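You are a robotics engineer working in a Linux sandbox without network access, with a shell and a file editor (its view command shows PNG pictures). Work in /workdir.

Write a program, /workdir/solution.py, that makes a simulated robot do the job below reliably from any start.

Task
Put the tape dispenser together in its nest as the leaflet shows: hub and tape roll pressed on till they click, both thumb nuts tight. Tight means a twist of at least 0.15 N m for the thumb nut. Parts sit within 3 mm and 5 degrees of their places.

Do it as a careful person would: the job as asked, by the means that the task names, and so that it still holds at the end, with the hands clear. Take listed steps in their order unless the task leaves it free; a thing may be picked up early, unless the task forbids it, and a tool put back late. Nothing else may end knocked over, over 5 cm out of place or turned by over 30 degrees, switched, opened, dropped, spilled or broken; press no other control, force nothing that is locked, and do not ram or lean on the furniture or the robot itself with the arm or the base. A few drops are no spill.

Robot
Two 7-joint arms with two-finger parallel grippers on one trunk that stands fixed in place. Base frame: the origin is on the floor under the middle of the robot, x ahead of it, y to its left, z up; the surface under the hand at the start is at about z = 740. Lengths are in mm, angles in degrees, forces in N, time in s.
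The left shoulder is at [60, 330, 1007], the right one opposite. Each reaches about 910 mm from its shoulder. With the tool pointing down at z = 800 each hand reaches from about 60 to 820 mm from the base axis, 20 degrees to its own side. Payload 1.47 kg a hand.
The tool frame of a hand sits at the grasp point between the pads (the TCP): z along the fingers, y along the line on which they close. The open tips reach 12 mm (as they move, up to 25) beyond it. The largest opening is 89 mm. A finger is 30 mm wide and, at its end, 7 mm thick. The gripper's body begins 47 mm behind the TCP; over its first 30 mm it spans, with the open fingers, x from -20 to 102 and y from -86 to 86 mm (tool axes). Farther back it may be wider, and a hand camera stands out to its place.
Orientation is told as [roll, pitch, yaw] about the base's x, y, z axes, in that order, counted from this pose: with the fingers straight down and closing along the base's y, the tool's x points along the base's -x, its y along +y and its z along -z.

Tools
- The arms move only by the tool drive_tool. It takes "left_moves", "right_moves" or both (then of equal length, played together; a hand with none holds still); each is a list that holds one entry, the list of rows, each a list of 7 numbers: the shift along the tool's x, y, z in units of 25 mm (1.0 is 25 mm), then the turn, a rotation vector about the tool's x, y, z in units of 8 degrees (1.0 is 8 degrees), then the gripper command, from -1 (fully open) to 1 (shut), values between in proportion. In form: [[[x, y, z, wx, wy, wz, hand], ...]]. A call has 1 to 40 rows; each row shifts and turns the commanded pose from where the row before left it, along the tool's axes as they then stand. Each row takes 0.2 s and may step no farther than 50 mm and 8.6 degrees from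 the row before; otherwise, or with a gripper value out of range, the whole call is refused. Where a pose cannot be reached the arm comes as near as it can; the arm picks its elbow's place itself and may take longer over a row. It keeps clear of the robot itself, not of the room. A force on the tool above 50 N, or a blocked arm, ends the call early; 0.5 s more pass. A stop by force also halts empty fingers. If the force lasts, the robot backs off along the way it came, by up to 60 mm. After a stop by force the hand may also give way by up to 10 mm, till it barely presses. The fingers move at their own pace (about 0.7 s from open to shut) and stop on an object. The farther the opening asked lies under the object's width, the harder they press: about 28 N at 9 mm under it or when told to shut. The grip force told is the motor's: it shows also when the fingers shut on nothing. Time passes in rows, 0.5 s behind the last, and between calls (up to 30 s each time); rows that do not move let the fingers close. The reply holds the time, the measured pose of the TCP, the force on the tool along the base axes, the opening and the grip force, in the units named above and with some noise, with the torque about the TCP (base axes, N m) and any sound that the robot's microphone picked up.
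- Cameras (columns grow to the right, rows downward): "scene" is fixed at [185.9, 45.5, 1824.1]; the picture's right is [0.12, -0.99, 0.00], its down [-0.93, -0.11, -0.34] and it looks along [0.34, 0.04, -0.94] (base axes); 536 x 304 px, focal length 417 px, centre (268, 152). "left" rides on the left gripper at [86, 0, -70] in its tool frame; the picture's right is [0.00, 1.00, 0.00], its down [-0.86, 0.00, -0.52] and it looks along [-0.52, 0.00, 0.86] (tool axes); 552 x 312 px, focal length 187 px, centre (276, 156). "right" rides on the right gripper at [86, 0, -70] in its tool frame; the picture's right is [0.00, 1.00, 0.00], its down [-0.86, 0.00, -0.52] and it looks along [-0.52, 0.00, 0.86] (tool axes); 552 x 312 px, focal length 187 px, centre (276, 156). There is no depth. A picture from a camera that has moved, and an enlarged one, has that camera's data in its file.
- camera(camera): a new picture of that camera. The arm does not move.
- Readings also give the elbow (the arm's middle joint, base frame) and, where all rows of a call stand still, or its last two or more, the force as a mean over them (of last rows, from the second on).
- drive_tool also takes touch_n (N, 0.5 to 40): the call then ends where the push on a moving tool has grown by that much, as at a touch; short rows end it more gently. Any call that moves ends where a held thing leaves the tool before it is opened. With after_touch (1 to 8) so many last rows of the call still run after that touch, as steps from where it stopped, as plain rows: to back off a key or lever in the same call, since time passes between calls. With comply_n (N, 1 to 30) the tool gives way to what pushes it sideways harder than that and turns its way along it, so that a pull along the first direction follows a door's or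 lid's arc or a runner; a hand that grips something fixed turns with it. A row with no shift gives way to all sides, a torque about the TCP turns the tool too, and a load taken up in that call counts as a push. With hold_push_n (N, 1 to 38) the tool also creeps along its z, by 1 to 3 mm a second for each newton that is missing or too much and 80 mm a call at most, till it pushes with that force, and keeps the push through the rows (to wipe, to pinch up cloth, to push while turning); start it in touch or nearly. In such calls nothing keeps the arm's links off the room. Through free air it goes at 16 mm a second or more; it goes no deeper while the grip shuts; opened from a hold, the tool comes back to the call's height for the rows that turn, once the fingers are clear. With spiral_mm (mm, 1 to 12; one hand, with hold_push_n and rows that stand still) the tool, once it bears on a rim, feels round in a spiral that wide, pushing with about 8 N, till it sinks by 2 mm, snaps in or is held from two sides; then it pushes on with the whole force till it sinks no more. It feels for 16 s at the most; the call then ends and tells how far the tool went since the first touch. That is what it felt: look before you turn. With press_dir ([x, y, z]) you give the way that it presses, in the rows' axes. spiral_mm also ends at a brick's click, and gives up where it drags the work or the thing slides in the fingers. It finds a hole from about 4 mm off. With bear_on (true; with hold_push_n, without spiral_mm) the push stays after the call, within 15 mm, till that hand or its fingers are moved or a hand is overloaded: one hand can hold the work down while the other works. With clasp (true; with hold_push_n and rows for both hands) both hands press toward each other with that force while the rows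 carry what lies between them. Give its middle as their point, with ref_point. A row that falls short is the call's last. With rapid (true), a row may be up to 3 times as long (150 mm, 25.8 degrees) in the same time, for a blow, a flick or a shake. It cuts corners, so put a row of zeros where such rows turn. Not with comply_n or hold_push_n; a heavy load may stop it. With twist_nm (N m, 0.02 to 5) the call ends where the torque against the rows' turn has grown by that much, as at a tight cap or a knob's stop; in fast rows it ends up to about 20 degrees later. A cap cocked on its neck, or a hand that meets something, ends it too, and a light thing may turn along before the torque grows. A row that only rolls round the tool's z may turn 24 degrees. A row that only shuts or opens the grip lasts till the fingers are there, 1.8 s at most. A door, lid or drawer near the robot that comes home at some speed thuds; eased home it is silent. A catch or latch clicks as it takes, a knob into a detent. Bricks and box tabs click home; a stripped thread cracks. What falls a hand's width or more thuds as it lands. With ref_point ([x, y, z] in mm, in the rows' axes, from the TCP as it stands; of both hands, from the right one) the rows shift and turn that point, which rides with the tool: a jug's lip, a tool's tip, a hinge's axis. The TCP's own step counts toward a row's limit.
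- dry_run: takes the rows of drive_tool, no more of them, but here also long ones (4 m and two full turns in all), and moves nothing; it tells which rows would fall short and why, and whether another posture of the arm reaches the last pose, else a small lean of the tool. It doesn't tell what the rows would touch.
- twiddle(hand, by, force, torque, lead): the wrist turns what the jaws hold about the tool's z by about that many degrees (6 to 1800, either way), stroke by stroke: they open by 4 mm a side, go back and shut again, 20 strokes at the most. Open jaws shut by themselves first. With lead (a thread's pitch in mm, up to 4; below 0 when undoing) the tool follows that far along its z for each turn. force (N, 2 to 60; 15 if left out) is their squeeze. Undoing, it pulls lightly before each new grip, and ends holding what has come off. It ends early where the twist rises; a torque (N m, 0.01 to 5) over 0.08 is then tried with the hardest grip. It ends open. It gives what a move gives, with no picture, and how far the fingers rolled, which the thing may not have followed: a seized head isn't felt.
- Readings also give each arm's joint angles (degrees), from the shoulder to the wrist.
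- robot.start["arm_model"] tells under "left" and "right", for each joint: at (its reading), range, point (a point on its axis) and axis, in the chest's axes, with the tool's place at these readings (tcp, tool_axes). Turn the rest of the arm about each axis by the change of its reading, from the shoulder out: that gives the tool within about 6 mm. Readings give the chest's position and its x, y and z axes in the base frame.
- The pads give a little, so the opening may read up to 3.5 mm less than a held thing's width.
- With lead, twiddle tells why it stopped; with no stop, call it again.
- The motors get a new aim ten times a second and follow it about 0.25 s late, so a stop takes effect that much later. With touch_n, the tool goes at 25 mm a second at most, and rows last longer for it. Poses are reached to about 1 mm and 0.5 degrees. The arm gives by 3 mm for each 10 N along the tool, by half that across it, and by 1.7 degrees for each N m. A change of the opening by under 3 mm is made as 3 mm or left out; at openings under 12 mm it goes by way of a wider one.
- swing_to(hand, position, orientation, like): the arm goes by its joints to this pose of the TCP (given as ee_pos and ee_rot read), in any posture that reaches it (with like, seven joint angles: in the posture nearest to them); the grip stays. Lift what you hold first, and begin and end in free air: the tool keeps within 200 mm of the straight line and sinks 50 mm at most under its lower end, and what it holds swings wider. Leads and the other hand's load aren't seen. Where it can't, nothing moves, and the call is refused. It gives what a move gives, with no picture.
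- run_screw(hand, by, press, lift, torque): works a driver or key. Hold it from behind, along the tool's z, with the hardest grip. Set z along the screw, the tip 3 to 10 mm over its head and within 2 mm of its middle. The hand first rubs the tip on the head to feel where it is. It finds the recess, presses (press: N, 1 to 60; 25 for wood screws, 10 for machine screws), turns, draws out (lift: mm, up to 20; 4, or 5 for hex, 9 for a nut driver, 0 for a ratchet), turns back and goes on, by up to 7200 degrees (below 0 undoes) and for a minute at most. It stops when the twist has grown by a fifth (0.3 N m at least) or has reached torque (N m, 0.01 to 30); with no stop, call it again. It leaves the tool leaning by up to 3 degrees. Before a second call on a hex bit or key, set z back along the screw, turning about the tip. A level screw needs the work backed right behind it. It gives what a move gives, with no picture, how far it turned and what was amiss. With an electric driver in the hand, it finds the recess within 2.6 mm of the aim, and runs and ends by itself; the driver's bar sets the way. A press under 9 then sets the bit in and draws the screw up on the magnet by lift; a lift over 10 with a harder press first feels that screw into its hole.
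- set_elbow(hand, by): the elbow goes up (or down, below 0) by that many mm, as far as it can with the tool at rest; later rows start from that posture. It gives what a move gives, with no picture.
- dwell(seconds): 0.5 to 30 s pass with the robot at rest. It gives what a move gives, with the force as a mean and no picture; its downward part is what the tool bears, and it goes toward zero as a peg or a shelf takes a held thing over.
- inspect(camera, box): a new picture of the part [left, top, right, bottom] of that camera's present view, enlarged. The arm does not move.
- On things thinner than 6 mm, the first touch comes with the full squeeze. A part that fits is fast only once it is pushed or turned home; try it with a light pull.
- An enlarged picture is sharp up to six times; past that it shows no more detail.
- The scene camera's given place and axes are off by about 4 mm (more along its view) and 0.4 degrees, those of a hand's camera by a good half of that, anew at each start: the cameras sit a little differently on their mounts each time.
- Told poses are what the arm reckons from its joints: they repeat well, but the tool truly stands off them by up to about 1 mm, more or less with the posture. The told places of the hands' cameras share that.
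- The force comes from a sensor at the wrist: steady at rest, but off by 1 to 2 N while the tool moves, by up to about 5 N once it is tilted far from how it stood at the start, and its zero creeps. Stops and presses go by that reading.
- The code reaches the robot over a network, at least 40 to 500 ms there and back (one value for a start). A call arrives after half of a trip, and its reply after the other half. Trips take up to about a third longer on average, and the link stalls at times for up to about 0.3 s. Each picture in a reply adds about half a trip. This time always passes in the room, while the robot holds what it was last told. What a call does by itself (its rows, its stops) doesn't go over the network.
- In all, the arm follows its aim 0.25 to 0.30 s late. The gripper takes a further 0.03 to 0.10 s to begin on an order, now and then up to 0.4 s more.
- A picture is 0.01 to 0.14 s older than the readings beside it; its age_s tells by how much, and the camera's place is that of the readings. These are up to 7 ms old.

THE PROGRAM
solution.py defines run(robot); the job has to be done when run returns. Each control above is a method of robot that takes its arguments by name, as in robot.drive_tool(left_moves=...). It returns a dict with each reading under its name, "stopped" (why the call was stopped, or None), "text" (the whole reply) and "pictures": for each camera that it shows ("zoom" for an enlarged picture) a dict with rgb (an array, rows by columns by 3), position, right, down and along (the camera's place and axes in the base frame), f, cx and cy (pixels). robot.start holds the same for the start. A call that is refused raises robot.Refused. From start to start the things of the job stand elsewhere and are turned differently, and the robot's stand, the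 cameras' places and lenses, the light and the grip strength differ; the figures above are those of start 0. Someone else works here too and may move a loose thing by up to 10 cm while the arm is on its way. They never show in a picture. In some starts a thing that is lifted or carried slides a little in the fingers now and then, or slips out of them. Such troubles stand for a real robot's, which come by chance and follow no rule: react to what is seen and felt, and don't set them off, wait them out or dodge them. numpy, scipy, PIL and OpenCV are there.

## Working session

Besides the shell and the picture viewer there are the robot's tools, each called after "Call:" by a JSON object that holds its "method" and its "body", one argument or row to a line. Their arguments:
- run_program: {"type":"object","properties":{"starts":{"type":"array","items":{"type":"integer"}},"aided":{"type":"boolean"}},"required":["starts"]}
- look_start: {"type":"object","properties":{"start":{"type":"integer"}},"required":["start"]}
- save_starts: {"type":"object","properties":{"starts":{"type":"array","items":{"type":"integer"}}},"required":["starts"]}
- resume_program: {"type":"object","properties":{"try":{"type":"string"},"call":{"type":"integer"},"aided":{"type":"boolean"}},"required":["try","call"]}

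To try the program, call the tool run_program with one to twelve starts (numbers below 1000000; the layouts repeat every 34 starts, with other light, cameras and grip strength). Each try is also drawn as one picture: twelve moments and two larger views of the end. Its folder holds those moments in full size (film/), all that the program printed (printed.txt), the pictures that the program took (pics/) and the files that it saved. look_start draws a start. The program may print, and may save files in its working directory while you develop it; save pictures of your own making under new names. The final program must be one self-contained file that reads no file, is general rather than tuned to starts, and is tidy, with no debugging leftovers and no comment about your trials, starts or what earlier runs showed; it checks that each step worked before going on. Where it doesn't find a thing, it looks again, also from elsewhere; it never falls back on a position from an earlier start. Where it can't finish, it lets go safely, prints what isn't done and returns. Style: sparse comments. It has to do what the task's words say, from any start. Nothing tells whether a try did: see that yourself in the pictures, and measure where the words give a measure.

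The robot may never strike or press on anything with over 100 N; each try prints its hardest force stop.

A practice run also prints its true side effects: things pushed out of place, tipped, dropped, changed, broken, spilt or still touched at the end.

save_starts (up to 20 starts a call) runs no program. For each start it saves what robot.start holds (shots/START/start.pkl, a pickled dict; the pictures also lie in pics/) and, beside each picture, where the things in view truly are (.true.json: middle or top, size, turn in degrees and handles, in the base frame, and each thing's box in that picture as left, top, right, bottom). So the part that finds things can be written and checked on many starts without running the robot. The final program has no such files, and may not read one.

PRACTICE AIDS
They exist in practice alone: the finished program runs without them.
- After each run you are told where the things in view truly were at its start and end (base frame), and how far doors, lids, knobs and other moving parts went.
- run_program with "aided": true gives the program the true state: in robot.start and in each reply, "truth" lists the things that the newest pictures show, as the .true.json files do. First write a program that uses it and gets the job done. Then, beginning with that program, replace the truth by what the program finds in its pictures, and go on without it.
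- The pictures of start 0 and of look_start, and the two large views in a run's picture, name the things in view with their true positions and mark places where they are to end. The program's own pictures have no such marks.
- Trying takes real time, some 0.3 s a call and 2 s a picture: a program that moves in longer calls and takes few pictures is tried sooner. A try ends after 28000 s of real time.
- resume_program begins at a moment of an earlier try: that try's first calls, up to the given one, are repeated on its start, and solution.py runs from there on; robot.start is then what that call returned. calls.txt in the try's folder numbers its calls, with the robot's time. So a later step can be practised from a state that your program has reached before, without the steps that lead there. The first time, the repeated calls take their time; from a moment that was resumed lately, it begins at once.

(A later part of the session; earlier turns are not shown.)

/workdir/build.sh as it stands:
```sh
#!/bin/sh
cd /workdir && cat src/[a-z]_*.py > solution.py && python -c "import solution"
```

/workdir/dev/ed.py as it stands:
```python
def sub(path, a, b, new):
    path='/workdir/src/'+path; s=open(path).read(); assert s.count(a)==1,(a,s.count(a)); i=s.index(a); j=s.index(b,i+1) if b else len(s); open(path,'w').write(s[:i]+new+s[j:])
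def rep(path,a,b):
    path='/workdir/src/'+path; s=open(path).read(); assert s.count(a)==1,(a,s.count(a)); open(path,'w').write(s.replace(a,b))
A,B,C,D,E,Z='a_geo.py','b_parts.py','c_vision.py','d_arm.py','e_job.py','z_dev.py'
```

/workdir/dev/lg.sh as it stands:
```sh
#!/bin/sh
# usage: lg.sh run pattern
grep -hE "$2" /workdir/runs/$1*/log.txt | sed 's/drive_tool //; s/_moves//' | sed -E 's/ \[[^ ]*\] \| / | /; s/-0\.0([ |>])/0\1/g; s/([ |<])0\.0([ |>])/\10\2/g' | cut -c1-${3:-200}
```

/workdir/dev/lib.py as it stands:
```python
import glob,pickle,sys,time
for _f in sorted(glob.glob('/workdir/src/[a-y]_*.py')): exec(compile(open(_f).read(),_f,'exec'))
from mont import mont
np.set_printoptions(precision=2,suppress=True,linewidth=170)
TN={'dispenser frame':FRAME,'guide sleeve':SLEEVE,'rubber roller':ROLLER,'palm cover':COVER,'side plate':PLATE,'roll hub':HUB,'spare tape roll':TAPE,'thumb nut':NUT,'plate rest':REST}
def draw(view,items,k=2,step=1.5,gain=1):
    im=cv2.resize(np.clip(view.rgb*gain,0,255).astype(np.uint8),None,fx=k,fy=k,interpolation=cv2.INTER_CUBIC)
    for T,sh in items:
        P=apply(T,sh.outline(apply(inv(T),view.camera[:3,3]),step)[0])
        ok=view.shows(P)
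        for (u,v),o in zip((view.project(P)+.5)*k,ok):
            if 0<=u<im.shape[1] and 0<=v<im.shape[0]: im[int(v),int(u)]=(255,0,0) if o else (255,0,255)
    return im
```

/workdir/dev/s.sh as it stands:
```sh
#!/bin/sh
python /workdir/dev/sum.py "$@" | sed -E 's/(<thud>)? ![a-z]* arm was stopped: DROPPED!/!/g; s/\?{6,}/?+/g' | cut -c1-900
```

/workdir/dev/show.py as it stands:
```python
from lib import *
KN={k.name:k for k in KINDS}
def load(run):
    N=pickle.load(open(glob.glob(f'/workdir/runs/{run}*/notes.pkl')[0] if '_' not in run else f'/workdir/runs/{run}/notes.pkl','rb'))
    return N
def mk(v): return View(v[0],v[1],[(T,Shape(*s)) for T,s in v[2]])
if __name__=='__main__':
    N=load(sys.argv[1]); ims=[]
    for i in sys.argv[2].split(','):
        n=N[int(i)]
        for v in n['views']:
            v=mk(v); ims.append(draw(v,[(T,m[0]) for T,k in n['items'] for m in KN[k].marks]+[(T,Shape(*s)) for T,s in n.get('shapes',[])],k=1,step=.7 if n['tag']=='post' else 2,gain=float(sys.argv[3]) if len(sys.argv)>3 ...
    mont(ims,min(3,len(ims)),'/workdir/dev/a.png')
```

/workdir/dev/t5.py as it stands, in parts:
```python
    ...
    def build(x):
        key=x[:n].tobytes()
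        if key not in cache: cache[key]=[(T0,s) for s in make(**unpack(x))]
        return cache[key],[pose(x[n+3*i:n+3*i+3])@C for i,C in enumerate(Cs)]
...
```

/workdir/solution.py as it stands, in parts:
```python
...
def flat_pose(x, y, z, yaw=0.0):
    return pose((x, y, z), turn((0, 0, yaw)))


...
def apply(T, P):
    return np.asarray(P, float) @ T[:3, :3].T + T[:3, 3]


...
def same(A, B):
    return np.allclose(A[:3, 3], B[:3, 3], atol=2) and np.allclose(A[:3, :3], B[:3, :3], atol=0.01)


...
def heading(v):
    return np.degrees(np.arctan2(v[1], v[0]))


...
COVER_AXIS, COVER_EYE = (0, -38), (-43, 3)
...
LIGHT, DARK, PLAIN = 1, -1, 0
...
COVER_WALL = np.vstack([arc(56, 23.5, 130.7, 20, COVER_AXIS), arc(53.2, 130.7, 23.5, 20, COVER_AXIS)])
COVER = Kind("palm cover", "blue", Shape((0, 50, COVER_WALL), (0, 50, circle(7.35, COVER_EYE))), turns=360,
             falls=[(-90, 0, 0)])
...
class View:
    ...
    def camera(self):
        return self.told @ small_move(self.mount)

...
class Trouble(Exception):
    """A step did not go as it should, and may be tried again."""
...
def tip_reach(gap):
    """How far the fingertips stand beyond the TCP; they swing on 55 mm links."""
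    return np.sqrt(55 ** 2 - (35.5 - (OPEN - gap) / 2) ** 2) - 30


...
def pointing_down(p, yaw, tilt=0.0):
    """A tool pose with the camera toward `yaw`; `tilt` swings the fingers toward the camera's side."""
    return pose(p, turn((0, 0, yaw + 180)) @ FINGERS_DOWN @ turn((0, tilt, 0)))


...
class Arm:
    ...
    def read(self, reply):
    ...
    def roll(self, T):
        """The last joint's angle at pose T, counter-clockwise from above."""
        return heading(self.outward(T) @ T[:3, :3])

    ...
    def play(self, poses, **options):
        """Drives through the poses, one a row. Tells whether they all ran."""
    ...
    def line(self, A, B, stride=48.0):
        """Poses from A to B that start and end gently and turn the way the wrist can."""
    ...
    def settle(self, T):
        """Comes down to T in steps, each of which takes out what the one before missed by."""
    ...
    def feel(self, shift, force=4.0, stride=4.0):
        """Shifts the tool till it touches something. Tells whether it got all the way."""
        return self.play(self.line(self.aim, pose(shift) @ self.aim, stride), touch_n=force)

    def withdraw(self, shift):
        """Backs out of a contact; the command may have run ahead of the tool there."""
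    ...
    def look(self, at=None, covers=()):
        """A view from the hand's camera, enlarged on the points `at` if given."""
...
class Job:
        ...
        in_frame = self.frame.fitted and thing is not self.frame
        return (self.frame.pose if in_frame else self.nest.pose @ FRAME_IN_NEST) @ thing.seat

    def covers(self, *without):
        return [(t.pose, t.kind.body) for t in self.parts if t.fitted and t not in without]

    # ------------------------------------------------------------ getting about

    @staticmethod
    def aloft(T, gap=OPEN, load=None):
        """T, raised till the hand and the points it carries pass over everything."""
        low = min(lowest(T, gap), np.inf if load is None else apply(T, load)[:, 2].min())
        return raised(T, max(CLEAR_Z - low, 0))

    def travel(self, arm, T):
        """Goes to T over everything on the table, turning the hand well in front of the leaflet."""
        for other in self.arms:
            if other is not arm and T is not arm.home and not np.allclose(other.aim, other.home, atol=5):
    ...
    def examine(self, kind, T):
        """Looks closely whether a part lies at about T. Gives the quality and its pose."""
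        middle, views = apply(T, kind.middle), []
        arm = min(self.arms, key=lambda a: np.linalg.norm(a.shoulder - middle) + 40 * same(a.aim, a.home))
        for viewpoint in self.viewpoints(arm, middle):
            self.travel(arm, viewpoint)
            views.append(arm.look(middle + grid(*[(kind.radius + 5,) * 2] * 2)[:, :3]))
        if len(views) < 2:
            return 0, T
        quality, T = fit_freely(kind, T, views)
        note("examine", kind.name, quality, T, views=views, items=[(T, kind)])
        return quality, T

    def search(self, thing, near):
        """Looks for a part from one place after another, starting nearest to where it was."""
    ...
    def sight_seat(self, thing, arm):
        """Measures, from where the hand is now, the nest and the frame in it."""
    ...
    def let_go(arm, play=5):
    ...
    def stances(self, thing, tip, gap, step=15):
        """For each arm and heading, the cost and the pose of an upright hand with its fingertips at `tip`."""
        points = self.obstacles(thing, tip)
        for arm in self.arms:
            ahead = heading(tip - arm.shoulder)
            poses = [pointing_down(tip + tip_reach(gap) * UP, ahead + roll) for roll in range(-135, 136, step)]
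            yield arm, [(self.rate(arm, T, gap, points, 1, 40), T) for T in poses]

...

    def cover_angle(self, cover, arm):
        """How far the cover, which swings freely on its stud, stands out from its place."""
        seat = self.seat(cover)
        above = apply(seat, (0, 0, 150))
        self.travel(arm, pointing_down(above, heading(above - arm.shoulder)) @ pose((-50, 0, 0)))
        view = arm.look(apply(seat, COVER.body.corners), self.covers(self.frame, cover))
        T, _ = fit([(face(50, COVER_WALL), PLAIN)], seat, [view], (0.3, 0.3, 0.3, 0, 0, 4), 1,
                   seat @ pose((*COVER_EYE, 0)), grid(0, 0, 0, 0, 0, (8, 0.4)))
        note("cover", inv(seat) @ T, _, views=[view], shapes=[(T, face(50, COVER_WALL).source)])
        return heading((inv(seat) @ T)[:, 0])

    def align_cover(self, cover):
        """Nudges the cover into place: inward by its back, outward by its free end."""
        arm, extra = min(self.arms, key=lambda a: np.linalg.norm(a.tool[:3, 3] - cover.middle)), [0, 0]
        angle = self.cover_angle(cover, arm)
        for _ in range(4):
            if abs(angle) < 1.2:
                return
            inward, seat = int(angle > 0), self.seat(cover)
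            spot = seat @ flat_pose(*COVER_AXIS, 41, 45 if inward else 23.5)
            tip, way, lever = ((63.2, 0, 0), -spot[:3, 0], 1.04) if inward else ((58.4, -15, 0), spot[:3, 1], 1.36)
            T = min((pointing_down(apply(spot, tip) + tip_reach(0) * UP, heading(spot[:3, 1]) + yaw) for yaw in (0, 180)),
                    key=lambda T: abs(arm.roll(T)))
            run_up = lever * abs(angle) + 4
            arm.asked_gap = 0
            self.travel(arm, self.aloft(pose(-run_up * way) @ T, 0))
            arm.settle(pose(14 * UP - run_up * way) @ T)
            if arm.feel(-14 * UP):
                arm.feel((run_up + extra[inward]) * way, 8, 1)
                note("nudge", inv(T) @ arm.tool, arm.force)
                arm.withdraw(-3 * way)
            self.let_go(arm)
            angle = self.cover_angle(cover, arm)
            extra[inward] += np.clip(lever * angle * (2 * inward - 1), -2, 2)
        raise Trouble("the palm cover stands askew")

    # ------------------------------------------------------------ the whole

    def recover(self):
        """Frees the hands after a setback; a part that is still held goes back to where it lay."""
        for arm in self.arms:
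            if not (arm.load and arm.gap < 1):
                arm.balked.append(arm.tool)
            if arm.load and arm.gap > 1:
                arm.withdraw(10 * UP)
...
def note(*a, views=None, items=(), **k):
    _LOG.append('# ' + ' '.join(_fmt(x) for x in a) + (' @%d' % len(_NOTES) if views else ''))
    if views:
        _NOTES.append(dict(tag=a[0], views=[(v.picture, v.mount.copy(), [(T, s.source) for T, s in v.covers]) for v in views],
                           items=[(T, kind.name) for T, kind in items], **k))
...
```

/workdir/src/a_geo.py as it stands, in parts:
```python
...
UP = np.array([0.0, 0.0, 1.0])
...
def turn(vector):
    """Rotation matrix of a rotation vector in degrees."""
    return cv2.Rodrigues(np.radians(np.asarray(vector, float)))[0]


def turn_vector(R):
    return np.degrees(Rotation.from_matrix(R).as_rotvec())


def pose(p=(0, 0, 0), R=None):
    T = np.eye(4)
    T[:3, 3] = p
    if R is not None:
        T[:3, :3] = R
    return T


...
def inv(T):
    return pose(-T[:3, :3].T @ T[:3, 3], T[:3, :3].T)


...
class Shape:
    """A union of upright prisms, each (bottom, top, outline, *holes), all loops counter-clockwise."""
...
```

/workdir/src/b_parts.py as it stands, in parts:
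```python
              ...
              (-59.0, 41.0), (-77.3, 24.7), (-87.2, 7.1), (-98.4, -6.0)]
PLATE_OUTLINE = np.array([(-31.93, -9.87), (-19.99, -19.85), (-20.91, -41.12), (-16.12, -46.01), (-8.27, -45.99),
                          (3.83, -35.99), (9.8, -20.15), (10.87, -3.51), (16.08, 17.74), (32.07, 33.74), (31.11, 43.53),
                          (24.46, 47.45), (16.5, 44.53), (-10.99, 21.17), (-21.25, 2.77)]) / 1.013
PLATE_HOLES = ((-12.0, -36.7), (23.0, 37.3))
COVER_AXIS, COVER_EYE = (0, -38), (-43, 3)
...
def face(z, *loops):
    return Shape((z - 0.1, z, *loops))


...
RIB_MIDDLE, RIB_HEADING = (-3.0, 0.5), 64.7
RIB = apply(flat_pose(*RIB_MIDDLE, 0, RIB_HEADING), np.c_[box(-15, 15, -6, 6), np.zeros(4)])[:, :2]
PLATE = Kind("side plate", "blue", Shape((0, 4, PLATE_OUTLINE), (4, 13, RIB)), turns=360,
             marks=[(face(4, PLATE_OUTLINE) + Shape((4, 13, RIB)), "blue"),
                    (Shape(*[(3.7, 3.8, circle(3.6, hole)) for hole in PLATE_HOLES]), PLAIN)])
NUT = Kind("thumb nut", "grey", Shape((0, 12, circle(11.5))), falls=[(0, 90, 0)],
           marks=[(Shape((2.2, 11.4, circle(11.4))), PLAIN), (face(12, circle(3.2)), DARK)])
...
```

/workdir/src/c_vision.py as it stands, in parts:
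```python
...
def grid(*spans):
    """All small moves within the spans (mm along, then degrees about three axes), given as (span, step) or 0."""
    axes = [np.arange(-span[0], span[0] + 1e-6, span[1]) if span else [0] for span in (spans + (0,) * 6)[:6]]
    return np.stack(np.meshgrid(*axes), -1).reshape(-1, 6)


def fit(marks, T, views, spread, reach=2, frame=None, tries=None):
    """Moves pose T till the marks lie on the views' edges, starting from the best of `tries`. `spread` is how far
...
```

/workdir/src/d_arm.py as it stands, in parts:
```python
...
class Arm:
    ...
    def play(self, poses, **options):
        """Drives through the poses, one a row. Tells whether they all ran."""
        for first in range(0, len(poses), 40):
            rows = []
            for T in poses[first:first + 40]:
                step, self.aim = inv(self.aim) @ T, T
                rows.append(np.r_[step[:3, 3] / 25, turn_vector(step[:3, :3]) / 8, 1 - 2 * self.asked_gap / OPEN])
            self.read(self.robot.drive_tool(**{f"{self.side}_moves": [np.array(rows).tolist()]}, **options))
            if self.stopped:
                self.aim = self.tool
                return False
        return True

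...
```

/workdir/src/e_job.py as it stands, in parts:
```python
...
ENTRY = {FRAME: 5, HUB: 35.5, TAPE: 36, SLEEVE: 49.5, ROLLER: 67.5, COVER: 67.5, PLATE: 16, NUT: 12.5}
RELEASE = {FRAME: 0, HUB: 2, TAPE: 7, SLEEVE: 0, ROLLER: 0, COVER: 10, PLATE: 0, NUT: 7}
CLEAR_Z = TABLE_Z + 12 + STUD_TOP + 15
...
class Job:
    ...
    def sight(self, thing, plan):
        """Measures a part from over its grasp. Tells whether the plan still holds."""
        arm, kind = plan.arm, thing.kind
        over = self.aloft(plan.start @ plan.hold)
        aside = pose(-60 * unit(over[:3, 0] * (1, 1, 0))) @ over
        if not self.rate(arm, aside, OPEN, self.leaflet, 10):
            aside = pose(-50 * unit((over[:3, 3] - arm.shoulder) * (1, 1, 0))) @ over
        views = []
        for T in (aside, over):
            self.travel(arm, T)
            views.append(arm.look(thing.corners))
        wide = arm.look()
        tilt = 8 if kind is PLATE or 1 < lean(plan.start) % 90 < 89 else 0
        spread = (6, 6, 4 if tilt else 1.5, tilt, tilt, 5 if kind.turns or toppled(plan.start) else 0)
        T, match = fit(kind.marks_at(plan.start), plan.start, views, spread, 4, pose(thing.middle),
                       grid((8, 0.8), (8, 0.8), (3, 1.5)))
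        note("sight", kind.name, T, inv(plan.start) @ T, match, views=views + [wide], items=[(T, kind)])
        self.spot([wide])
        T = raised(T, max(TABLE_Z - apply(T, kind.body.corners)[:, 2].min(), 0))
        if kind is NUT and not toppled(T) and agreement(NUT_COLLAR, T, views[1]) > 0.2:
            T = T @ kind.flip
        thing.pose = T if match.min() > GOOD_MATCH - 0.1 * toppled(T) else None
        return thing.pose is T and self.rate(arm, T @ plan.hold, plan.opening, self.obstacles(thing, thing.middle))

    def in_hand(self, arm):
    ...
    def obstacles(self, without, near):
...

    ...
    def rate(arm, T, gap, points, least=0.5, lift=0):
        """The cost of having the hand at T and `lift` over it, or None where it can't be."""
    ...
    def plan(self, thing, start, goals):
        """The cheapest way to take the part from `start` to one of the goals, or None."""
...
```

View /workdir/dev/a.png

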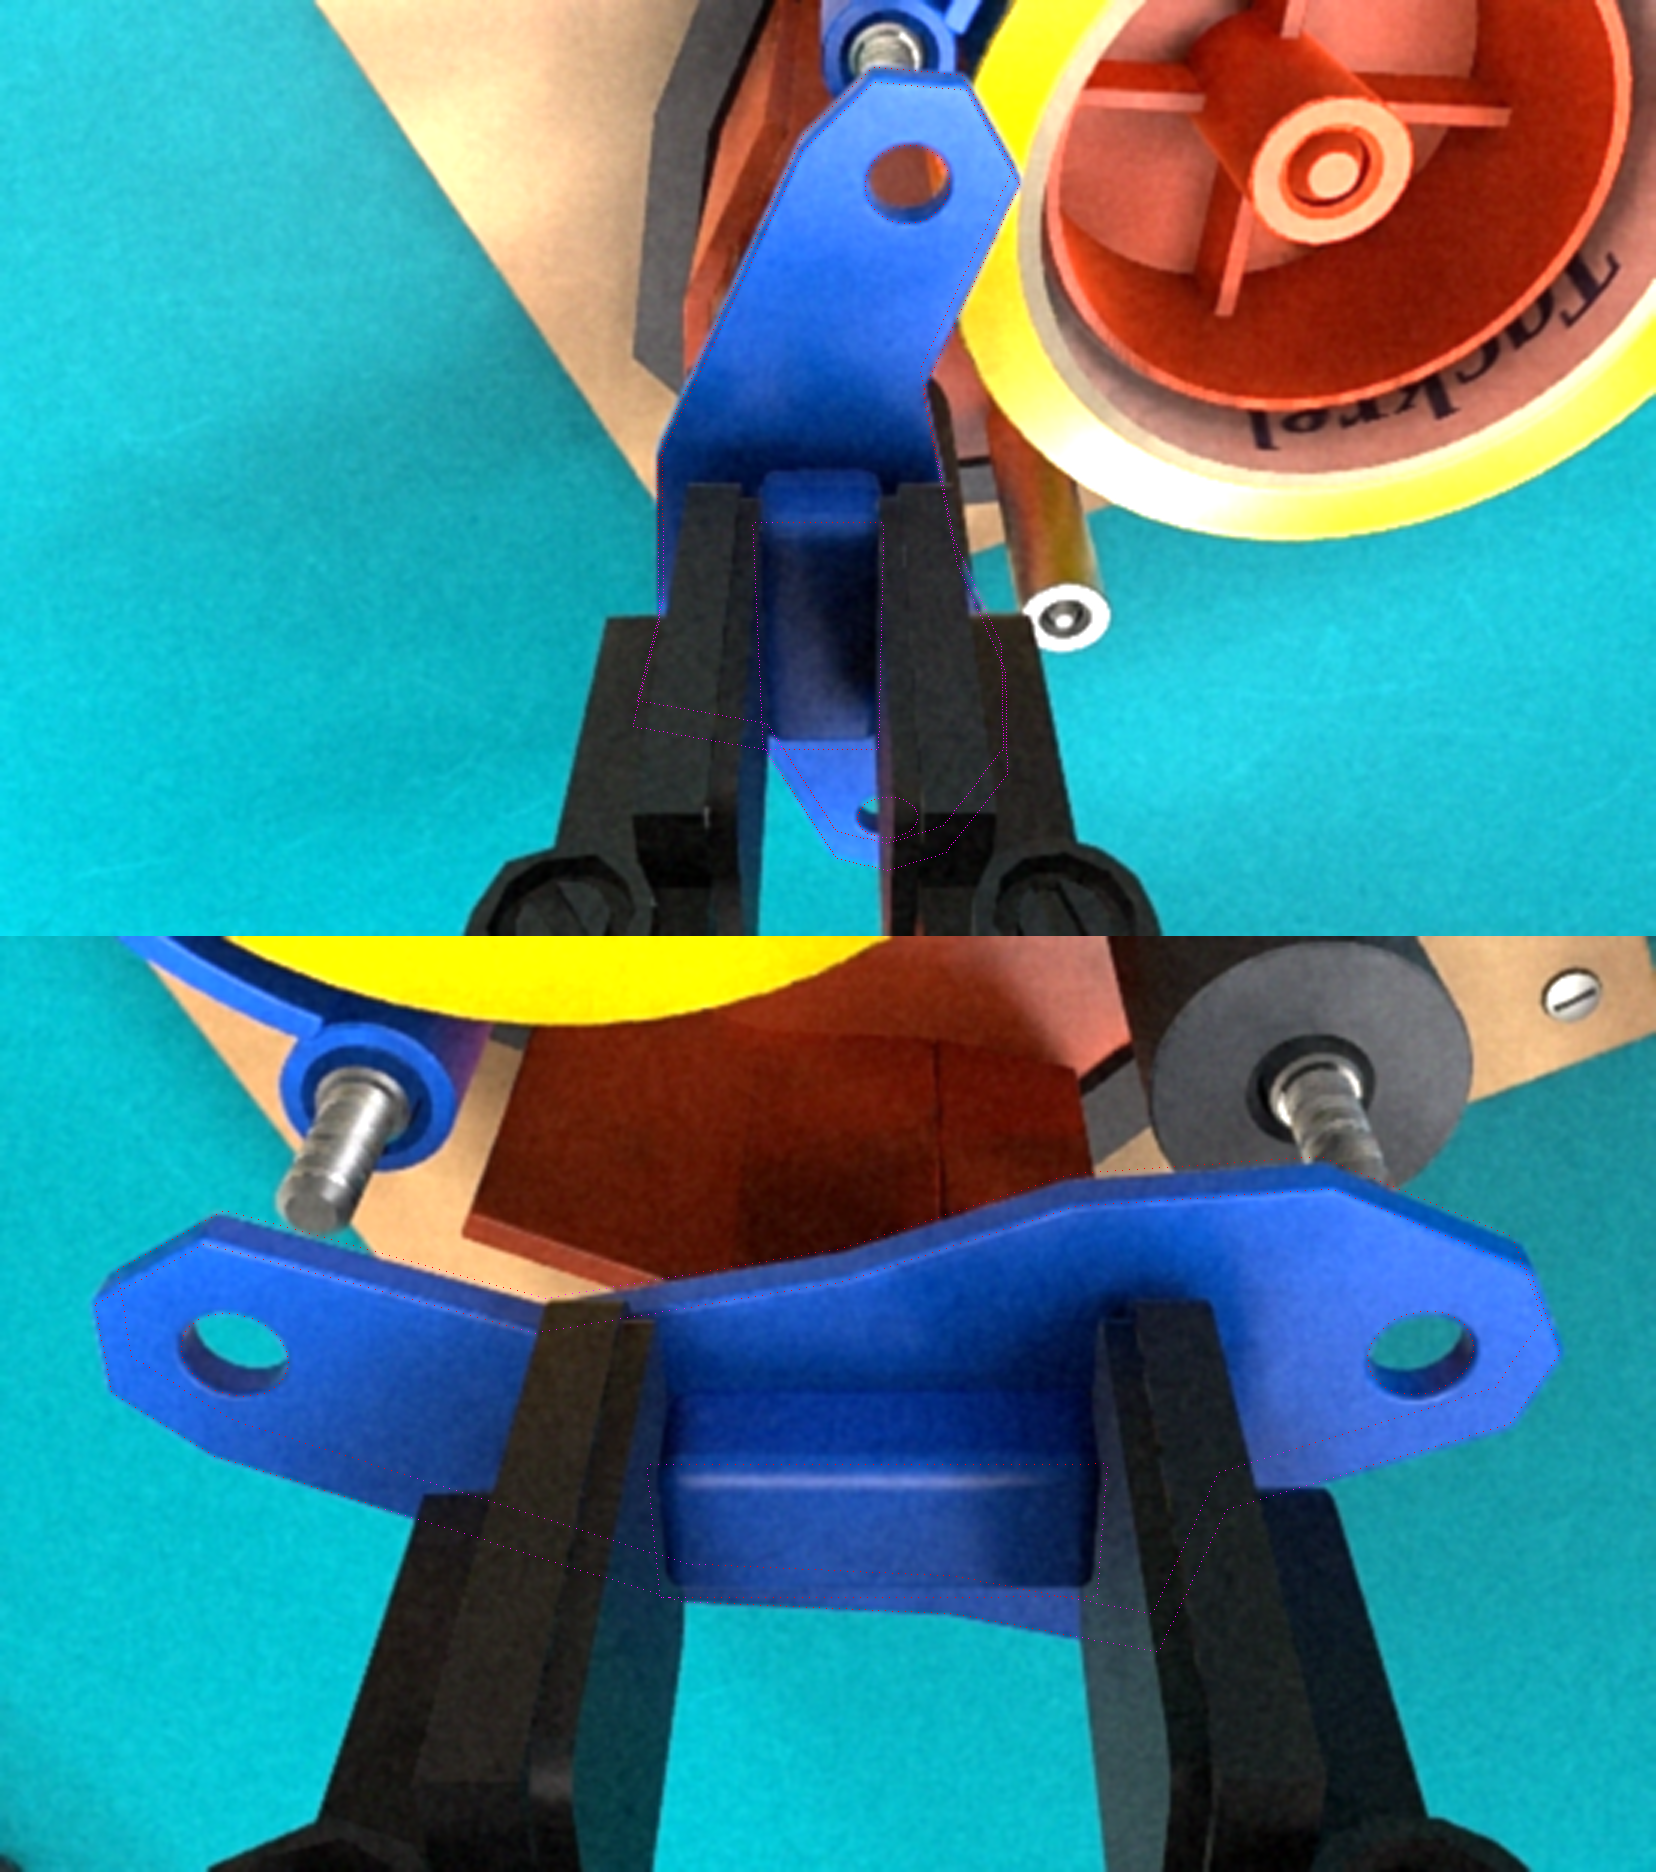

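```bash
cd /workdir/dev && cat > t15.py <<'EOF'
from show import *
cases={}
for f in sorted(glob.glob('/workdir/runs/019*/notes.pkl')+glob.glob('/workdir/runs/025*/notes.pkl')):
    N=pickle.load(open(f,'rb'))
    for a,n in zip(N,N[1:]):
        if n['tag']=='in hand' and a['tag']=='sight' and 'held' in n:
            k=n['items'][0][1]
            if k=='side plate': k+=' across' if abs((n['held'][:3,:3]@turn(RIB_HEADING*UP))[1,0])>.7 else ' along'
            cases.setdefault(k,[]).append((f[14:-10],n))
pickle.dump(cases,open('inhand.pkl','wb'))
print({k:len(v) for k,v in cases.items()})
EOF
python t15.py; cat > t16.py <<'EOF'
from show import *
cases=pickle.load(open('inhand.pkl','rb'))
def ev(key,marks,reps=2):
    out=[]
    for name,n in cases[key]:
        v=n.setdefault('v',None) or mk(n['views'][0]); n['v']=v; E=T=n['tool']@n['held']
        for _ in range(reps):
            T,(m,)=fit(marks,T,[v],(0.6,1,2,0.5,1.5,1),2,n['tool']@pose((0,0,17)),grid(0,(1.5,.75),(9,.6),0,(8,2)))
        D=pose((0,0,-17))@inv(n['tool'])@T@inv(n['held'])@pose((0,0,17))
        out.append(np.r_[D[:3,3],turn_vector(D[:3,:3]),m])
    out=np.array(out); med=np.median(out,0); return med,1.48*np.median(abs(out-med),0)
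if __name__=='__main__':
  for k in cases: print(k,*ev(k,KN[k.replace(' across','').replace(' along','')].marks))
  for z0,z1,s in ((.4,3.8,1),(.6,3.7,1),(.6,3.7,1.007),(.6,3.7,1.013)):
    marks=[(Shape((z0,z1,PLATE_OUTLINE*s),(4,12,RIB)),'blue'),PLATE.marks[1]]
    for k in ('side plate along','side plate across'): print(z0,z1,s,k[11:],*ev(k,marks))
EOF
python t16.py
```

```text
{'frame': 28, 'hub': 24, 'tape roll': 24, 'guide sleeve': 23, 'rubber roller': 23, 'palm cover': 27, 'side plate along': 20, 'thumb nut': 47, 'side plate across': 11}
frame [ 0.16  0.35 -0.03  0.   -0.31  0.3   0.85] [0.28 0.27 0.48 0.13 0.25 0.34 0.02]
hub [-0.32 -0.   -0.07  0.07  0.15 -0.06  0.82] [0.39 0.21 0.23 0.16 0.18 0.12 0.05]
tape roll [ 0.09 -0.15  0.08 -0.03 -0.14  0.17  0.93] [0.46 0.61 0.41 0.12 0.31 1.19 0.01]
guide sleeve [-0.   -0.   -0.18 -0.29  0.28 -0.05  0.92] [0.33 0.18 0.57 0.56 0.25 0.07 0.02]
rubber roller [-0.27 -0.03  0.17  0.09  0.32  0.02  0.85] [0.35 0.12 0.39 0.24 0.35 0.05 0.05]
palm cover [ 0.05  0.07  0.02  0.11 -0.23  0.23  0.86] [0.48 0.51 1.11 0.5  0.28 0.34 0.04]
side plate along [ 0.83 -0.18 -1.06 -0.29  1.24  0.17  0.89] [0.66 0.35 0.8  0.11 0.58 0.14 0.02]
thumb nut [-0.11 -0.    0.21 -0.04 -0.28 -0.02  0.82] [0.24 0.21 0.64 0.07 0.27 0.09 0.04]
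side plate across [ 2.02  0.05  0.62 -0.32 -4.56 -0.15  0.81] [0.85 0.4  1.14 0.42 1.86 0.58 0.12]
0.4 3.8 1 along [ 0.49 -0.09 -0.86 -0.05  0.95  0.19  0.86] [0.39 0.31 0.74 0.07 0.34 0.21 0.03]
0.4 3.8 1 across [ 0.46  0.01  0.16 -0.12 -0.12  0.18  0.87] [0.53 0.41 0.91 0.19 0.59 0.33 0.05]
0.6 3.7 1 along [ 0.59 -0.11 -1.06 -0.04  1.04  0.17  0.86] [0.36 0.3  0.83 0.08 0.35 0.22 0.03]
0.6 3.7 1 across [ 0.6   0.02  0.06 -0.13 -0.65  0.17  0.87] [0.53 0.37 0.7  0.34 0.33 0.35 0.05]
0.6 3.7 1.007 along [ 0.09 -0.06 -0.27 -0.01  0.77  0.16  0.88] [0.35 0.34 0.66 0.09 0.36 0.22 0.03]
0.6 3.7 1.007 across [ 0.23  0.13  0.57 -0.07 -0.31  0.19  0.87] [0.5  0.26 0.81 0.27 0.6  0.22 0.04]
0.6 3.7 1.013 along [-0.33  0.    0.37  0.03  0.55  0.17  0.87] [0.34 0.27 0.81 0.06 0.3  0.2  0.03]
0.6 3.7 1.013 across [-0.17  0.16  0.84 -0.14 -0.09  0.15  0.86] [0.43 0.24 0.96 0.34 0.55 0.18 0.04]
```

```bash
cd /workdir/dev && cat > /tmp/e.py <<'EOF'
from ed import *
sub(B,"PLATE_OUTLINE = ","PLATE_HOLES =","""PLATE_OUTLINE = np.array([(-31.7, -9.8), (-19.9, -19.7), (-20.8, -40.9), (-16.0, -45.7), (-8.2, -45.7),
                          (3.8, -35.8), (9.7, -20.0), (10.8, -3.5), (16.0, 17.6), (31.9, 33.5),
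                          (30.9, 43.3), (24.3, 47.2), (16.4, 44.3), (-10.9, 21.0), (-21.1, 2.8)])
""")
rep(B,'marks=[(face(4, PLATE_OUTLINE) + Shape((4, 13, RIB)), "blue"),','marks=[(Shape((0.4, 3.8, PLATE_OUTLINE), (3.8, 12, RIB)), "blue"),')
rep(E,"COVER: 10, PLATE: 0, NUT: 7}","COVER: 10, PLATE: 2, NUT: 7}")
rep(E,"""        return thing.pose is T and self.rate(arm, T @ plan.hold, plan.opening, self.obstacles(thing, thing.middle))
""","""        points = self.obstacles(thing, T[:3, 3])
        return thing.pose is T and self.rate(arm, T @ plan.hold, plan.opening, points, 0.5, CLEAR_Z - T[2, 3])
""")
EOF
PYTHONPATH=. python /tmp/e.py; cd ..; n=$(grep -n "met something" runs/025_start74/log.txt | sed -n 1p | cut -d: -f1); tail -n +$((n-26)) runs/025_start74/log.txt | grep -v "truth [^t]" | sed 's/drive_tool //; s/_moves//' | sed -E 's/ \[[^ ]*\] \| / | /'| cut -c1-170 | head -75
```

```text
  truth thumb nut (557.0, 94.0, 832.0) tilt 0 yaw 24.0
# settled [0.02 -0.32 0.00] [0.98 -0.61 0.00]
387 right=6 touch_n=4 -> t=623.2 [557.0,92.4,847.0] [0.0,0.0,-179.7] [0.3,0.1,-1.4] [0.05,0.0,0.01] 22.8 | TOUCH
  truth thumb nut (556.0, 92.0, 825.0) tilt 0 yaw 23.0
# down <-0.5 -0.8 6.9|-0.1 0.4 0.3> [0.30 0.10 -1.40]
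388 right=1 -> t=624.8 [557.1,93.1,848.3] [0.0,0.2,-179.7] [-0.2,0.3,1.3] [-0.05,-0.03,0.01] 26.8 | 
  truth thumb nut (557.0, 93.0, 824.0) tilt 0 yaw 24.0
389 right=6 -> t=626.8 [557.2,93.5,866.7] [0.0,0.2,-179.7] [-0.3,0.4,1.0] [-0.05,-0.05,0.0] 26.8 | 
390 right=3 -> t=628.1 [557.4,93.4,864.9] [0.0,0.2,-179.7] [-0.3,0.3,1.1] [-0.05,-0.05,0.0] 26.8 | 
391 right=1 -> t=629.6 [557.4,93.2,865.0] [-0.4,0.2,-179.7] [-0.1,0.1,1.1] [-0.03,-0.02,0.0] 88.4 | 
392 inspect camera=right box=[232 147 326 200] -> t=None  | 
# confirm <-0.0 0.4 7.2|-0.0 -0.0 0.0> 0.77 @51
393 right=4 -> t=631.9 [557.5,93.2,852.0] [-0.4,0.1,169.3] [-0.2,0.3,1.1] [-0.05,-0.04,0.0] 88.4 | 
394 right=8 touch_n=10 -> t=634.3 [557.6,93.4,870.6] [-0.3,0.4,-153.4] [-0.3,0.3,0.9] [-0.05,-0.06,0.0] 29.6 | 
395 right=2 -> t=635.4 [556.4,93.9,867.2] [-0.3,0.4,-153.4] [-0.3,0.3,1.0] [-0.05,-0.05,0.0] 29.6 | 
396 right=2 -> t=636.6 [557.3,92.6,864.3] [-0.3,0.4,-153.4] [-0.2,0.3,1.1] [-0.05,-0.03,0.0] 29.6 | 
397 right=2 -> t=637.8 [557.5,93.8,861.7] [-0.3,0.4,-153.4] [-0.4,0.4,1.2] [-0.06,-0.06,0.0] 29.6 | 
# settled [-0.53 -0.54 -0.00] [-0.65 -0.45 0.00]
398 right=6 touch_n=4.00 -> t=640.0 [556.8,93.6,849.1] [-0.2,0.4,-153.4] [-0.4,0.3,1.9] [-0.06,-0.06,0.0] 29.6 | TOUCH
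# TROUBLE the fingers met something at the thumb nut 
399 right=5 -> t=641.8 [557.3,93.4,864.6] [-0.3,0.4,-153.4] [-0.1,0.3,1.0] [-0.06,-0.03,0.0] 29.6 | 
400 right=1 -> t=643.1 [557.3,93.4,864.5] [-0.3,0.4,-153.4] [-0.2,0.3,1.0] [-0.05,-0.04,0.0] 88.8 | 
401 right=8 -> t=645.7 [557.4,92.7,851.8] [0.4,0.0,169.7] [-0.3,0.4,1.2] [-0.06,-0.05,0.0] 88.8 | 
402 right=8 touch_n=10 -> t=648.0 [557.2,92.8,870.4] [0.1,0.1,-153.2] [-0.4,0.1,1.0] [-0.03,-0.07,0.0] 28.9 | 
403 right=2 -> t=649.2 [557.1,93.8,866.5] [0.1,0.0,-152.7] [-0.3,0.3,1.0] [-0.05,-0.04,0.01] 28.9 | 
404 right=2 -> t=650.4 [557.1,92.9,864.3] [0.1,0.1,-152.7] [-0.2,0.5,1.1] [-0.07,-0.04,0.01] 28.9 | 
405 right=2 -> t=651.5 [557.1,93.1,861.0] [0.1,0.0,-152.7] [-0.3,0.3,1.0] [-0.04,-0.04,0.0] 28.9 | 
# settled [-0.13 0.16 0.00] [-0.44 0.32 0.00]
406 right=6 touch_n=4.00 -> t=653.8 [556.3,93.5,848.9] [0.2,0.1,-152.7] [-0.2,0.0,1.8] [-0.03,-0.05,0.01] 28.9 | TOUCH
# TROUBLE the fingers met something at the thumb nut 
407 right=5 -> t=655.5 [556.8,93.2,865.5] [0.1,0.1,-152.7] [-0.3,0.3,1.1] [-0.04,-0.05,0.0] 28.9 | 
408 right=1 -> t=656.9 [556.8,93.2,865.3] [0.1,0.1,-152.7] [-0.3,0.3,1.0] [-0.05,-0.05,0.01] 88.4 | 
409 right=8 -> t=659.4 [557.0,93.2,851.8] [0.0,-0.2,169.0] [-0.3,0.6,1.0] [-0.08,-0.05,0.0] 88.4 | 
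410 right=8 touch_n=10 -> t=661.8 [557.2,93.5,870.0] [0.1,-0.1,-153.3] [-0.3,0.4,1.1] [-0.07,-0.04,0.0] 28.3 | 
411 right=2 -> t=662.9 [557.1,93.5,867.0] [0.1,-0.1,-153.3] [-0.3,0.5,1.1] [-0.08,-0.05,0.0] 28.3 | 
412 right=2 -> t=664.1 [557.2,92.4,864.2] [0.1,-0.1,-153.3] [-0.2,0.4,1.1] [-0.06,-0.03,0.0] 28.3 | 
413 right=2 -> t=665.2 [557.1,93.3,861.0] [0.1,-0.1,-153.3] [-0.2,0.3,1.2] [-0.05,-0.04,0.01] 28.3 | 
# settled [-0.13 -0.04 0.00] [-0.51 0.25 0.00]
414 right=6 touch_n=4.00 -> t=667.2 [556.3,93.7,847.3] [0.1,-0.1,-153.3] [-0.3,0.3,1.2] [-0.04,-0.04,0.0] 28.3 | 
415 right=1 -> t=668.4 [556.3,93.7,847.4] [0.1,-0.1,-153.3] [-0.3,0.2,1.3] [-0.03,-0.04,0.01] 22.8 | 
  truth thumb nut (557.0, 94.0, 824.0) tilt 0 yaw 23.0
416 right=5 twist_nm=0.12 -> t=670.2 [557.3,93.5,847.3] [0.2,-0.1,131.6] [-0.5,0.1,1.2] [0.04,-0.11,0.01] 22.8 | 
  truth thumb nut (557.0, 93.0, 824.0) tilt 0 yaw -52.0
# stroke 75.32 75.32 True [-0.20 -0.20 0.00] [0.04 -0.11 0.01] 22.80 
417 right=1 -> t=671.7 [557.4,93.6,847.3] [0.1,-0.2,131.6] [-0.3,0.2,1.0] [-0.02,-0.05,0.0] 26.8 | 
418 right=5 -> t=673.6 [557.4,93.2,847.7] [0.0,-0.2,-153.3] [0.1,0.4,1.0] [-0.05,-0.01,-0.01] 26.8 | 
419 right=1 -> t=674.7 [557.0,92.6,846.7] [0.0,-0.2,-153.1] [-0.3,0.3,1.1] [-0.04,-0.05,0.0] 22.4 | 
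  truth thumb nut (558.0, 93.0, 824.0) tilt 0 yaw -52.0
420 right=5 twist_nm=0.12 -> t=676.5 [557.4,93.6,846.8] [0.2,-0.3,131.6] [-0.3,0.2,0.9] [0.11,-0.07,0.02] 22.4 | 
  truth thumb nut (558.0, 93.0, 824.0) tilt 0 yaw -127.0
# stroke 150.64 75.32 True [-0.40 -0.20 -0.10] [0.11 -0.07 0.02] 22.40 
421 right=1 -> t=677.6 [557.4,92.5,846.7] [0.2,-0.3,131.6] [-0.3,0.1,1.0] [-0.02,-0.06,0.0] 26.4 | 
422 right=5 -> t=679.4 [556.5,93.2,846.7] [0.0,-0.2,-153.2] [-0.6,0.4,0.9] [-0.06,-0.08,0.0] 26.4 | 
423 right=1 -> t=680.5 [557.7,93.0,847.2] [0.0,-0.1,-153.1] [0.1,0.0,1.2] [-0.03,-0.02,0.0] 22.8 | 
424 right=5 twist_nm=0.12 -> t=682.4 [557.3,93.2,847.0] [0.1,-0.2,131.8] [-1.7,0.4,3.7] [0.12,-0.07,0.0] 22.8 | 
  truth thumb nut (557.0, 93.0, 824.0) tilt 0 yaw 157.0
# stroke 225.76 75.12 True [-1.10 0.00 2.80] [0.12 -0.07 0.00] 22.80 
425 right=1 -> t=683.5 [557.1,92.9,846.1] [0.1,-0.2,131.8] [-0.2,0.3,1.0] [-0.04,-0.03,0.0] 26.8 | 
426 right=5 -> t=685.3 [556.9,93.0,846.1] [0.0,-0.1,-153.2] [-0.2,0.2,1.0] [-0.03,-0.03,0.01] 26.8 | 
427 right=1 -> t=686.5 [556.8,93.0,846.1] [0.0,-0.1,-153.4] [-0.1,0.4,1.2] [-0.05,-0.02,0.01] 22.4 | 
428 right=5 twist_nm=0.12 -> t=688.2 [557.2,93.4,845.9] [-0.1,-0.4,131.7] [0.0,0.5,1.0] [-0.01,-0.08,0.01] 22.4 | 
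  truth thumb nut (557.0, 93.0, 824.0) tilt 0 yaw 83.0
# stroke 300.98 75.22 True [0.20 0.30 0.00] [-0.01 -0.08 0.01] 22.40 
429 right=1 -> t=689.4 [557.0,93.6,846.0] [0.3,0.0,131.7] [-0.3,0.5,1.1] [-0.08,-0.05,0.0] 26.4 | 
430 right=5 -> t=691.1 [556.6,93.1,845.8] [0.1,-0.3,-152.9] [-0.3,0.3,1.0] [-0.04,-0.05,0.0] 26.4 | 
431 right=1 -> t=692.3 [557.0,92.7,845.7] [0.1,-0.3,-153.1] [0.0,0.2,1.0] [-0.07,-0.04,0.0] 22.8 | 
432 right=5 twist_nm=0.12 -> t=694.0 [557.5,93.1,845.5] [0.1,-0.3,131.7] [0.1,0.4,1.1] [-0.02,-0.07,0.01] 22.8 | 
  truth thumb nut (558.0, 93.0, 823.0) tilt 0 yaw 7.0
# stroke 376.20 75.22 True [0.40 0.10 0.10] [-0.02 -0.07 0.01] 22.80 
433 right=1 -> t=695.2 [557.4,93.1,845.6] [0.1,-0.3,131.8] [-0.2,0.3,1.3] [-0.04,-0.03,0.0] 26.8 | 
434 right=5 -> t=697.0 [557.5,92.5,845.9] [-0.1,-0.2,-153.0] [-0.1,0.3,1.5] [-0.06,-0.03,0.0] 26.8 | 
435 right=1 -> t=698.3 [557.5,93.0,845.8] [-0.1,-0.2,-153.2] [-0.2,0.4,1.1] [-0.07,-0.04,0.0] 22.4 | 
436 right=5 twist_nm=0.12 -> t=700.0 [557.4,93.6,845.4] [0.0,-0.4,131.8] [-0.7,1.3,2.4] [0.14,-0.11,0.0] 22.4 | 
  truth thumb nut (558.0, 93.0, 823.0) tilt 0 yaw -67.0
# stroke 451.32 75.12 True [-0.60 1.00 0.90] [0.14 -0.11 0.00] 22.40 
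```

```bash
cd /workdir; for r in 74 78; do dev/lg.sh 025_start$r "truth roll hub|missed|sight hub" 120 | head -6; done
```

```text
  truth roll hub (341.0, -30.0, 759.0) tilt 0 yaw 150.0
# sight hub <341.3 -29.7 739.5|0 0 45.0> <-0.3 0.7 -0.5|0 0 0> [0.96 0.96] @6
  truth roll hub (333.0, -114.0, 759.0) tilt 0 yaw 150.0
# TROUBLE the fingers missed the hub 
# sight hub <332.1 -113.9 739.1|0 0 31.2> <-0.7 0.1 -0.9|0 0 0> [0.96 0.96] @9
  truth roll hub (332.0, -114.0, 759.0) tilt 0 yaw 150.0
  truth roll hub (495.0, -119.0, 759.0) tilt 0 yaw 26.0
# sight hub <494.4 -117.6 740.1|0 0 30.0> <-0.6 0.6 0.1|0 0 0> [0.97 0.97] @5
  truth roll hub (440.0, -195.0, 759.0) tilt 0 yaw 24.0
# TROUBLE the fingers missed the hub 
# sight hub <439.9 -194.1 739.9|0 0 18.6> <-0.3 0.5 -0.1|0 0 0> [0.98 0.97] @8
  truth roll hub (440.0, -194.0, 759.0) tilt 0 yaw 24.0
```

```bash
cd /workdir; head -30 dev/exp_head.py | cut -c1-160; cat dev/drop_hook.py; for r in 69 70 73 75 77 78; do echo $r $(grep -B3 -m1 -A0 "xxxx" runs/025_start$r/log.txt) $(awk '/^[0-9]+ /{n=$1} /# confirm/{c=n} END{print c}' runs/025_start$r/log.txt) $(grep -c "held thing left" runs/025_start$r/log.txt); done; grep -E "calibrated" runs/025_start73/log.txt; sed -n '590,612p' runs/025_start73/calls.txt | cut -c1-100
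```

```text
import numpy as np
from scipy.spatial.transform import Rotation as Ro
FD=np.diag([-1.,1,-1]); UP=np.array([0,0,1.])
class X:
    def __init__(s,robot,side,gap):
        s.robot,s.side,s.gap=robot,side,gap; s.r=robot.start; s.R=s.rot(); s.sh=np.array([60,330 if side=='left' else -330,0.])
    def g(s,k): return np.array(s.r[s.side+'_'+k],float)
    def rot(s): return Ro.from_euler('xyz',s.g('ee_rot'),degrees=True).as_matrix()@FD
    @property
    def out(s):
        v=(s.g('ee_pos')-s.sh)*(1,1,0); return v/np.linalg.norm(v)
    def show(s,tag=''):
        print(tag,s.r['t'],*(str(s.r[s.side+'_'+k]).replace(' ','') for k in('ee_pos','ee_rot','contact_force','wrist_torque','finger_gap')),s.r.get('heard') or
    def rows(s,rows,tag='',**k):
        out=[]
        for d,w in rows:
            w=s.R.T@np.array(w,float); out.append(np.r_[s.R.T@np.array(d,float)/25,w/8,1-2*s.gap/89].tolist()); s.R=s.R@Ro.from_rotvec(w,degrees=True).as_matrix
        s.r=s.robot.drive_tool(**{s.side+'_moves':[out]},**k)
        if s.r['stopped']: s.R=s.rot()
        if tag is not None: s.show(tag)
        return not s.r['stopped']
    def go(s,d=(0,0,0),w=(0,0,0),n=1,still=0,**k):
        return s.rows([(np.array(d)/n,np.array(w)/n)]*n+[((0,0,0),(0,0,0))]*still,**k)

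_DROP = dict(done=set(), rng=None)
_play = Arm.play
def _play2(self, poses, **options):
    if _DROP['rng'] is None:
        _DROP['rng'] = np.random.default_rng(int(self.f * 1000 + self.eye[0, 3] * 1e5) % 100000)
    rng = _DROP['rng']
    if self.load and not options and len(poses) > 9 and id(self.load) not in _DROP['done']:
        _DROP['done'].add(id(self.load))
        if rng.random() < DROP_P.get(self.load.kind.name.split()[-1], 0):
            k = int(rng.integers(2, len(poses) - 1)); rows = []
            for i, T in enumerate(poses[:k + 3]):
                step, self.aim = inv(self.aim) @ T, T
                rows.append(np.r_[step[:3, 3] / 25, turn_vector(step[:3, :3]) / 8, 1 - 2 * (self.gap + 6) * (i >= k) / OPEN])
            self.read(self.robot.drive_tool(**{f"{self.side}_moves": [np.array(rows).tolist()]}))
            if self.stopped: self.aim = self.tool
            self.jaws(0)
            self.stopped = 'DROPPED'
            return False
    return _play(self, poses, **options)
Arm.play = _play2
Job.tighten = lambda self, nut: None
Job.align_cover = lambda self, nut: None
_persist = Job.persist
def _persist2(self, step, thing):
    if getattr(thing, 'lost', 0): return
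    try: _persist(self, step, thing)
    except Lost as e:
        _LOG.append('Lost: %s' % e); thing.lost = 1; self.park()
        if thing.kind in (FRAME, HUB): raise
Job.persist = _persist2
69 612 2
70 599 0
73 595 0
75 613 0
77 611 0
78 587 0
# calibrated right [0.56 0.16 1.42 0.13 0.03 0.00] <595.1 40.8 740.0|0.0 0.0 -89.9>
# calibrated left [-2.43 -0.96 3.96 -0.16 -0.01 0.04] <595.2 39.6 740.0|0.0 0.0 -90.0>
590 910.2 s drive_tool
591 911.7 s drive_tool
592 912.9 s drive_tool
593 914.7 s drive_tool
594 916.0 s drive_tool
595 916.2 s inspect
596 919.5 s drive_tool
597 919.7 s inspect
598 921.4 s drive_tool
599 923.1 s drive_tool
600 924.2 s drive_tool
601 925.4 s drive_tool
602 926.4 s drive_tool
603 928.3 s drive_tool
604 931.2 s drive_tool
605 932.8 s drive_tool
606 935.0 s drive_tool
607 936.5 s drive_tool
608 938.0 s drive_tool
609 938.2 s inspect
610 940.1 s drive_tool
611 941.7 s drive_tool
612 942.8 s drive_tool
```

```bash
cd /workdir/dev && cat > /tmp/e.py <<'EOF'
from ed import *
sub(E,"    def cover_angle(","    # ------------------------------------------------------------ the whole",'''    def cover_angle(self, cover, arm):
        """How far the cover, which swings freely on its stud, stands out from its place."""
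        above = apply(self.seat(cover), (0, 0, 150))
        self.travel(arm, pointing_down(above, heading(above - arm.shoulder)) @ pose((-50, 0, 0)))
        self.sight_seat(cover, arm)
        seat = self.seat(cover)
        view = arm.look(apply(seat, COVER.body.corners), self.covers(self.frame, cover))
        T, _ = fit([(face(50, COVER_WALL), PLAIN)], seat, [view], (0.3, 0.3, 0.3, 0, 0, 4), 1,
                   seat @ pose((*COVER_EYE, 0)), grid(0, 0, 0, 0, 0, (8, 0.4)))
        note("cover", inv(seat) @ T, _, views=[view], shapes=[(T, face(50, COVER_WALL).source)])
        return heading((inv(seat) @ T)[:, 0])

    def nudge(self, cover, arm, angle, goal, gap=50):
        """Swings the cover from one angle to another with one pad: inward by its back, outward by its free end."""
        at, middle, yaw = (45, (56 - gap / 2, 0), 90) if angle > 0 else (23.5, (64.9 - 0.9 * angle, gap / 2), 0)
        eye = pose((*COVER_EYE, 0))
        hand = inv(eye) @ flat_pose(*COVER_AXIS, 44 + tip_reach(gap), at) @ pointing_down((*middle, 0), yaw)
        touch, end = (self.seat(cover) @ eye @ flat_pose(0, 0, 0, a) @ hand for a in (angle, goal))
        run_up, spin = 4 * touch[:3, 1], flat_pose(0, 0, 0, 180 * (abs(arm.roll(end)) > 90))
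        arm.asked_gap = gap
        self.travel(arm, self.aloft(pose(run_up) @ touch @ spin, gap))
        arm.settle(pose(run_up + 11 * UP) @ touch @ spin)
        arm.feel(-11 * UP, 6)
        note("nudge down", inv(touch @ spin) @ arm.tool, arm.force)
        if arm.tool[2, 3] < touch[2, 3] + 3.5:
            arm.play(arm.line(arm.aim, touch @ spin, 2) + arm.line(touch @ spin, end @ spin, 1), touch_n=10)
            note("nudge", inv(end @ spin) @ arm.tool, arm.force)
            arm.withdraw(run_up)
        self.let_go(arm)

    def align_cover(self, cover):
        arm, goals = self.nearest(cover.middle), [0, 0]
        angle = self.cover_angle(cover, arm)
        for _ in range(4):
            if abs(angle) < 1.2:
                return
            inward = int(angle > 0)
            self.nudge(cover, arm, angle, goals[inward])
            angle = self.cover_angle(cover, arm)
            goals[inward] -= np.clip(angle, -1, 1)
        raise Trouble("the palm cover stands askew")

''')
rep(E,"""        arm = min(self.arms, key=lambda a: np.linalg.norm(a.shoulder - middle) + 40 * same(a.aim, a.home))
""","""        arm = self.nearest(middle)
""")
rep(E,"""    @staticmethod
    def aloft(""",'''    def nearest(self, p):
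        """The arm nearest to p, by preference the one at work."""
        return min(self.arms, key=lambda arm: np.linalg.norm(arm.shoulder - p) + 40 * same(arm.aim, arm.home))

    @staticmethod
    def aloft(''')
rep(E,"self.rate(arm, T, gap, points, 1, 40)","self.rate(arm, T, gap, points, 2, 40)")
EOF
PYTHONPATH=. python /tmp/e.py; cat > mkres.py <<'EOF'
"""usage: mkres.py RUN body.py : appends a resume harness (everything fitted) to solution.py"""
from show import *
import base64,zlib,subprocess
run=sys.argv[1]; N=load(run); s=pickle.load(open('/workdir/shots/0/start.pkl','rb'))
log=open(f'/workdir/runs/{run}/log.txt').read()
import re
mounts={m[1]:[float(x) for x in m[2].split()] for m in re.finditer(r'# calibrated (\w+) \[(.*?)\]',log)}
m=re.search(r'# calibrated left.*<(\S+) (\S+) .* (\S+)>',log); nest=[float(x) for x in m.groups()]
subprocess.run('/workdir/build.sh')
open('/workdir/solution.py','a').write(f'''
def _run(robot):
    robot.start=dict(robot.start); robot.start["arm_model"]={s['arm_model']!r}
    robot.start["pictures"]={{side:robot.camera(camera=side)["pictures"][side] for side in ("left","right")}}
    job=Job(robot)
    for arm in job.arms: arm.mount[:]={mounts!r}[arm.side]
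    job.nest.pose=flat_pose({nest[0]},{nest[1]},740,{nest[2]}); job.nest.fitted=True
    for t in job.parts: t.pose=job.seat(t); t.fitted=True
'''+open(sys.argv[2]).read())
EOF
cat > /tmp/body.py <<'EOF'
    cover=job.parts[5]
    for k in range(4):
        job.align_cover(cover)
        arm=job.nearest(cover.middle)
        if k%2==0: job.nudge(cover,arm,1,-5)
        else: job.nudge(cover,arm,-0.5,3)
EOF
python mkres.py 025_start73 /tmp/body.py
```

```text
(no output)
```

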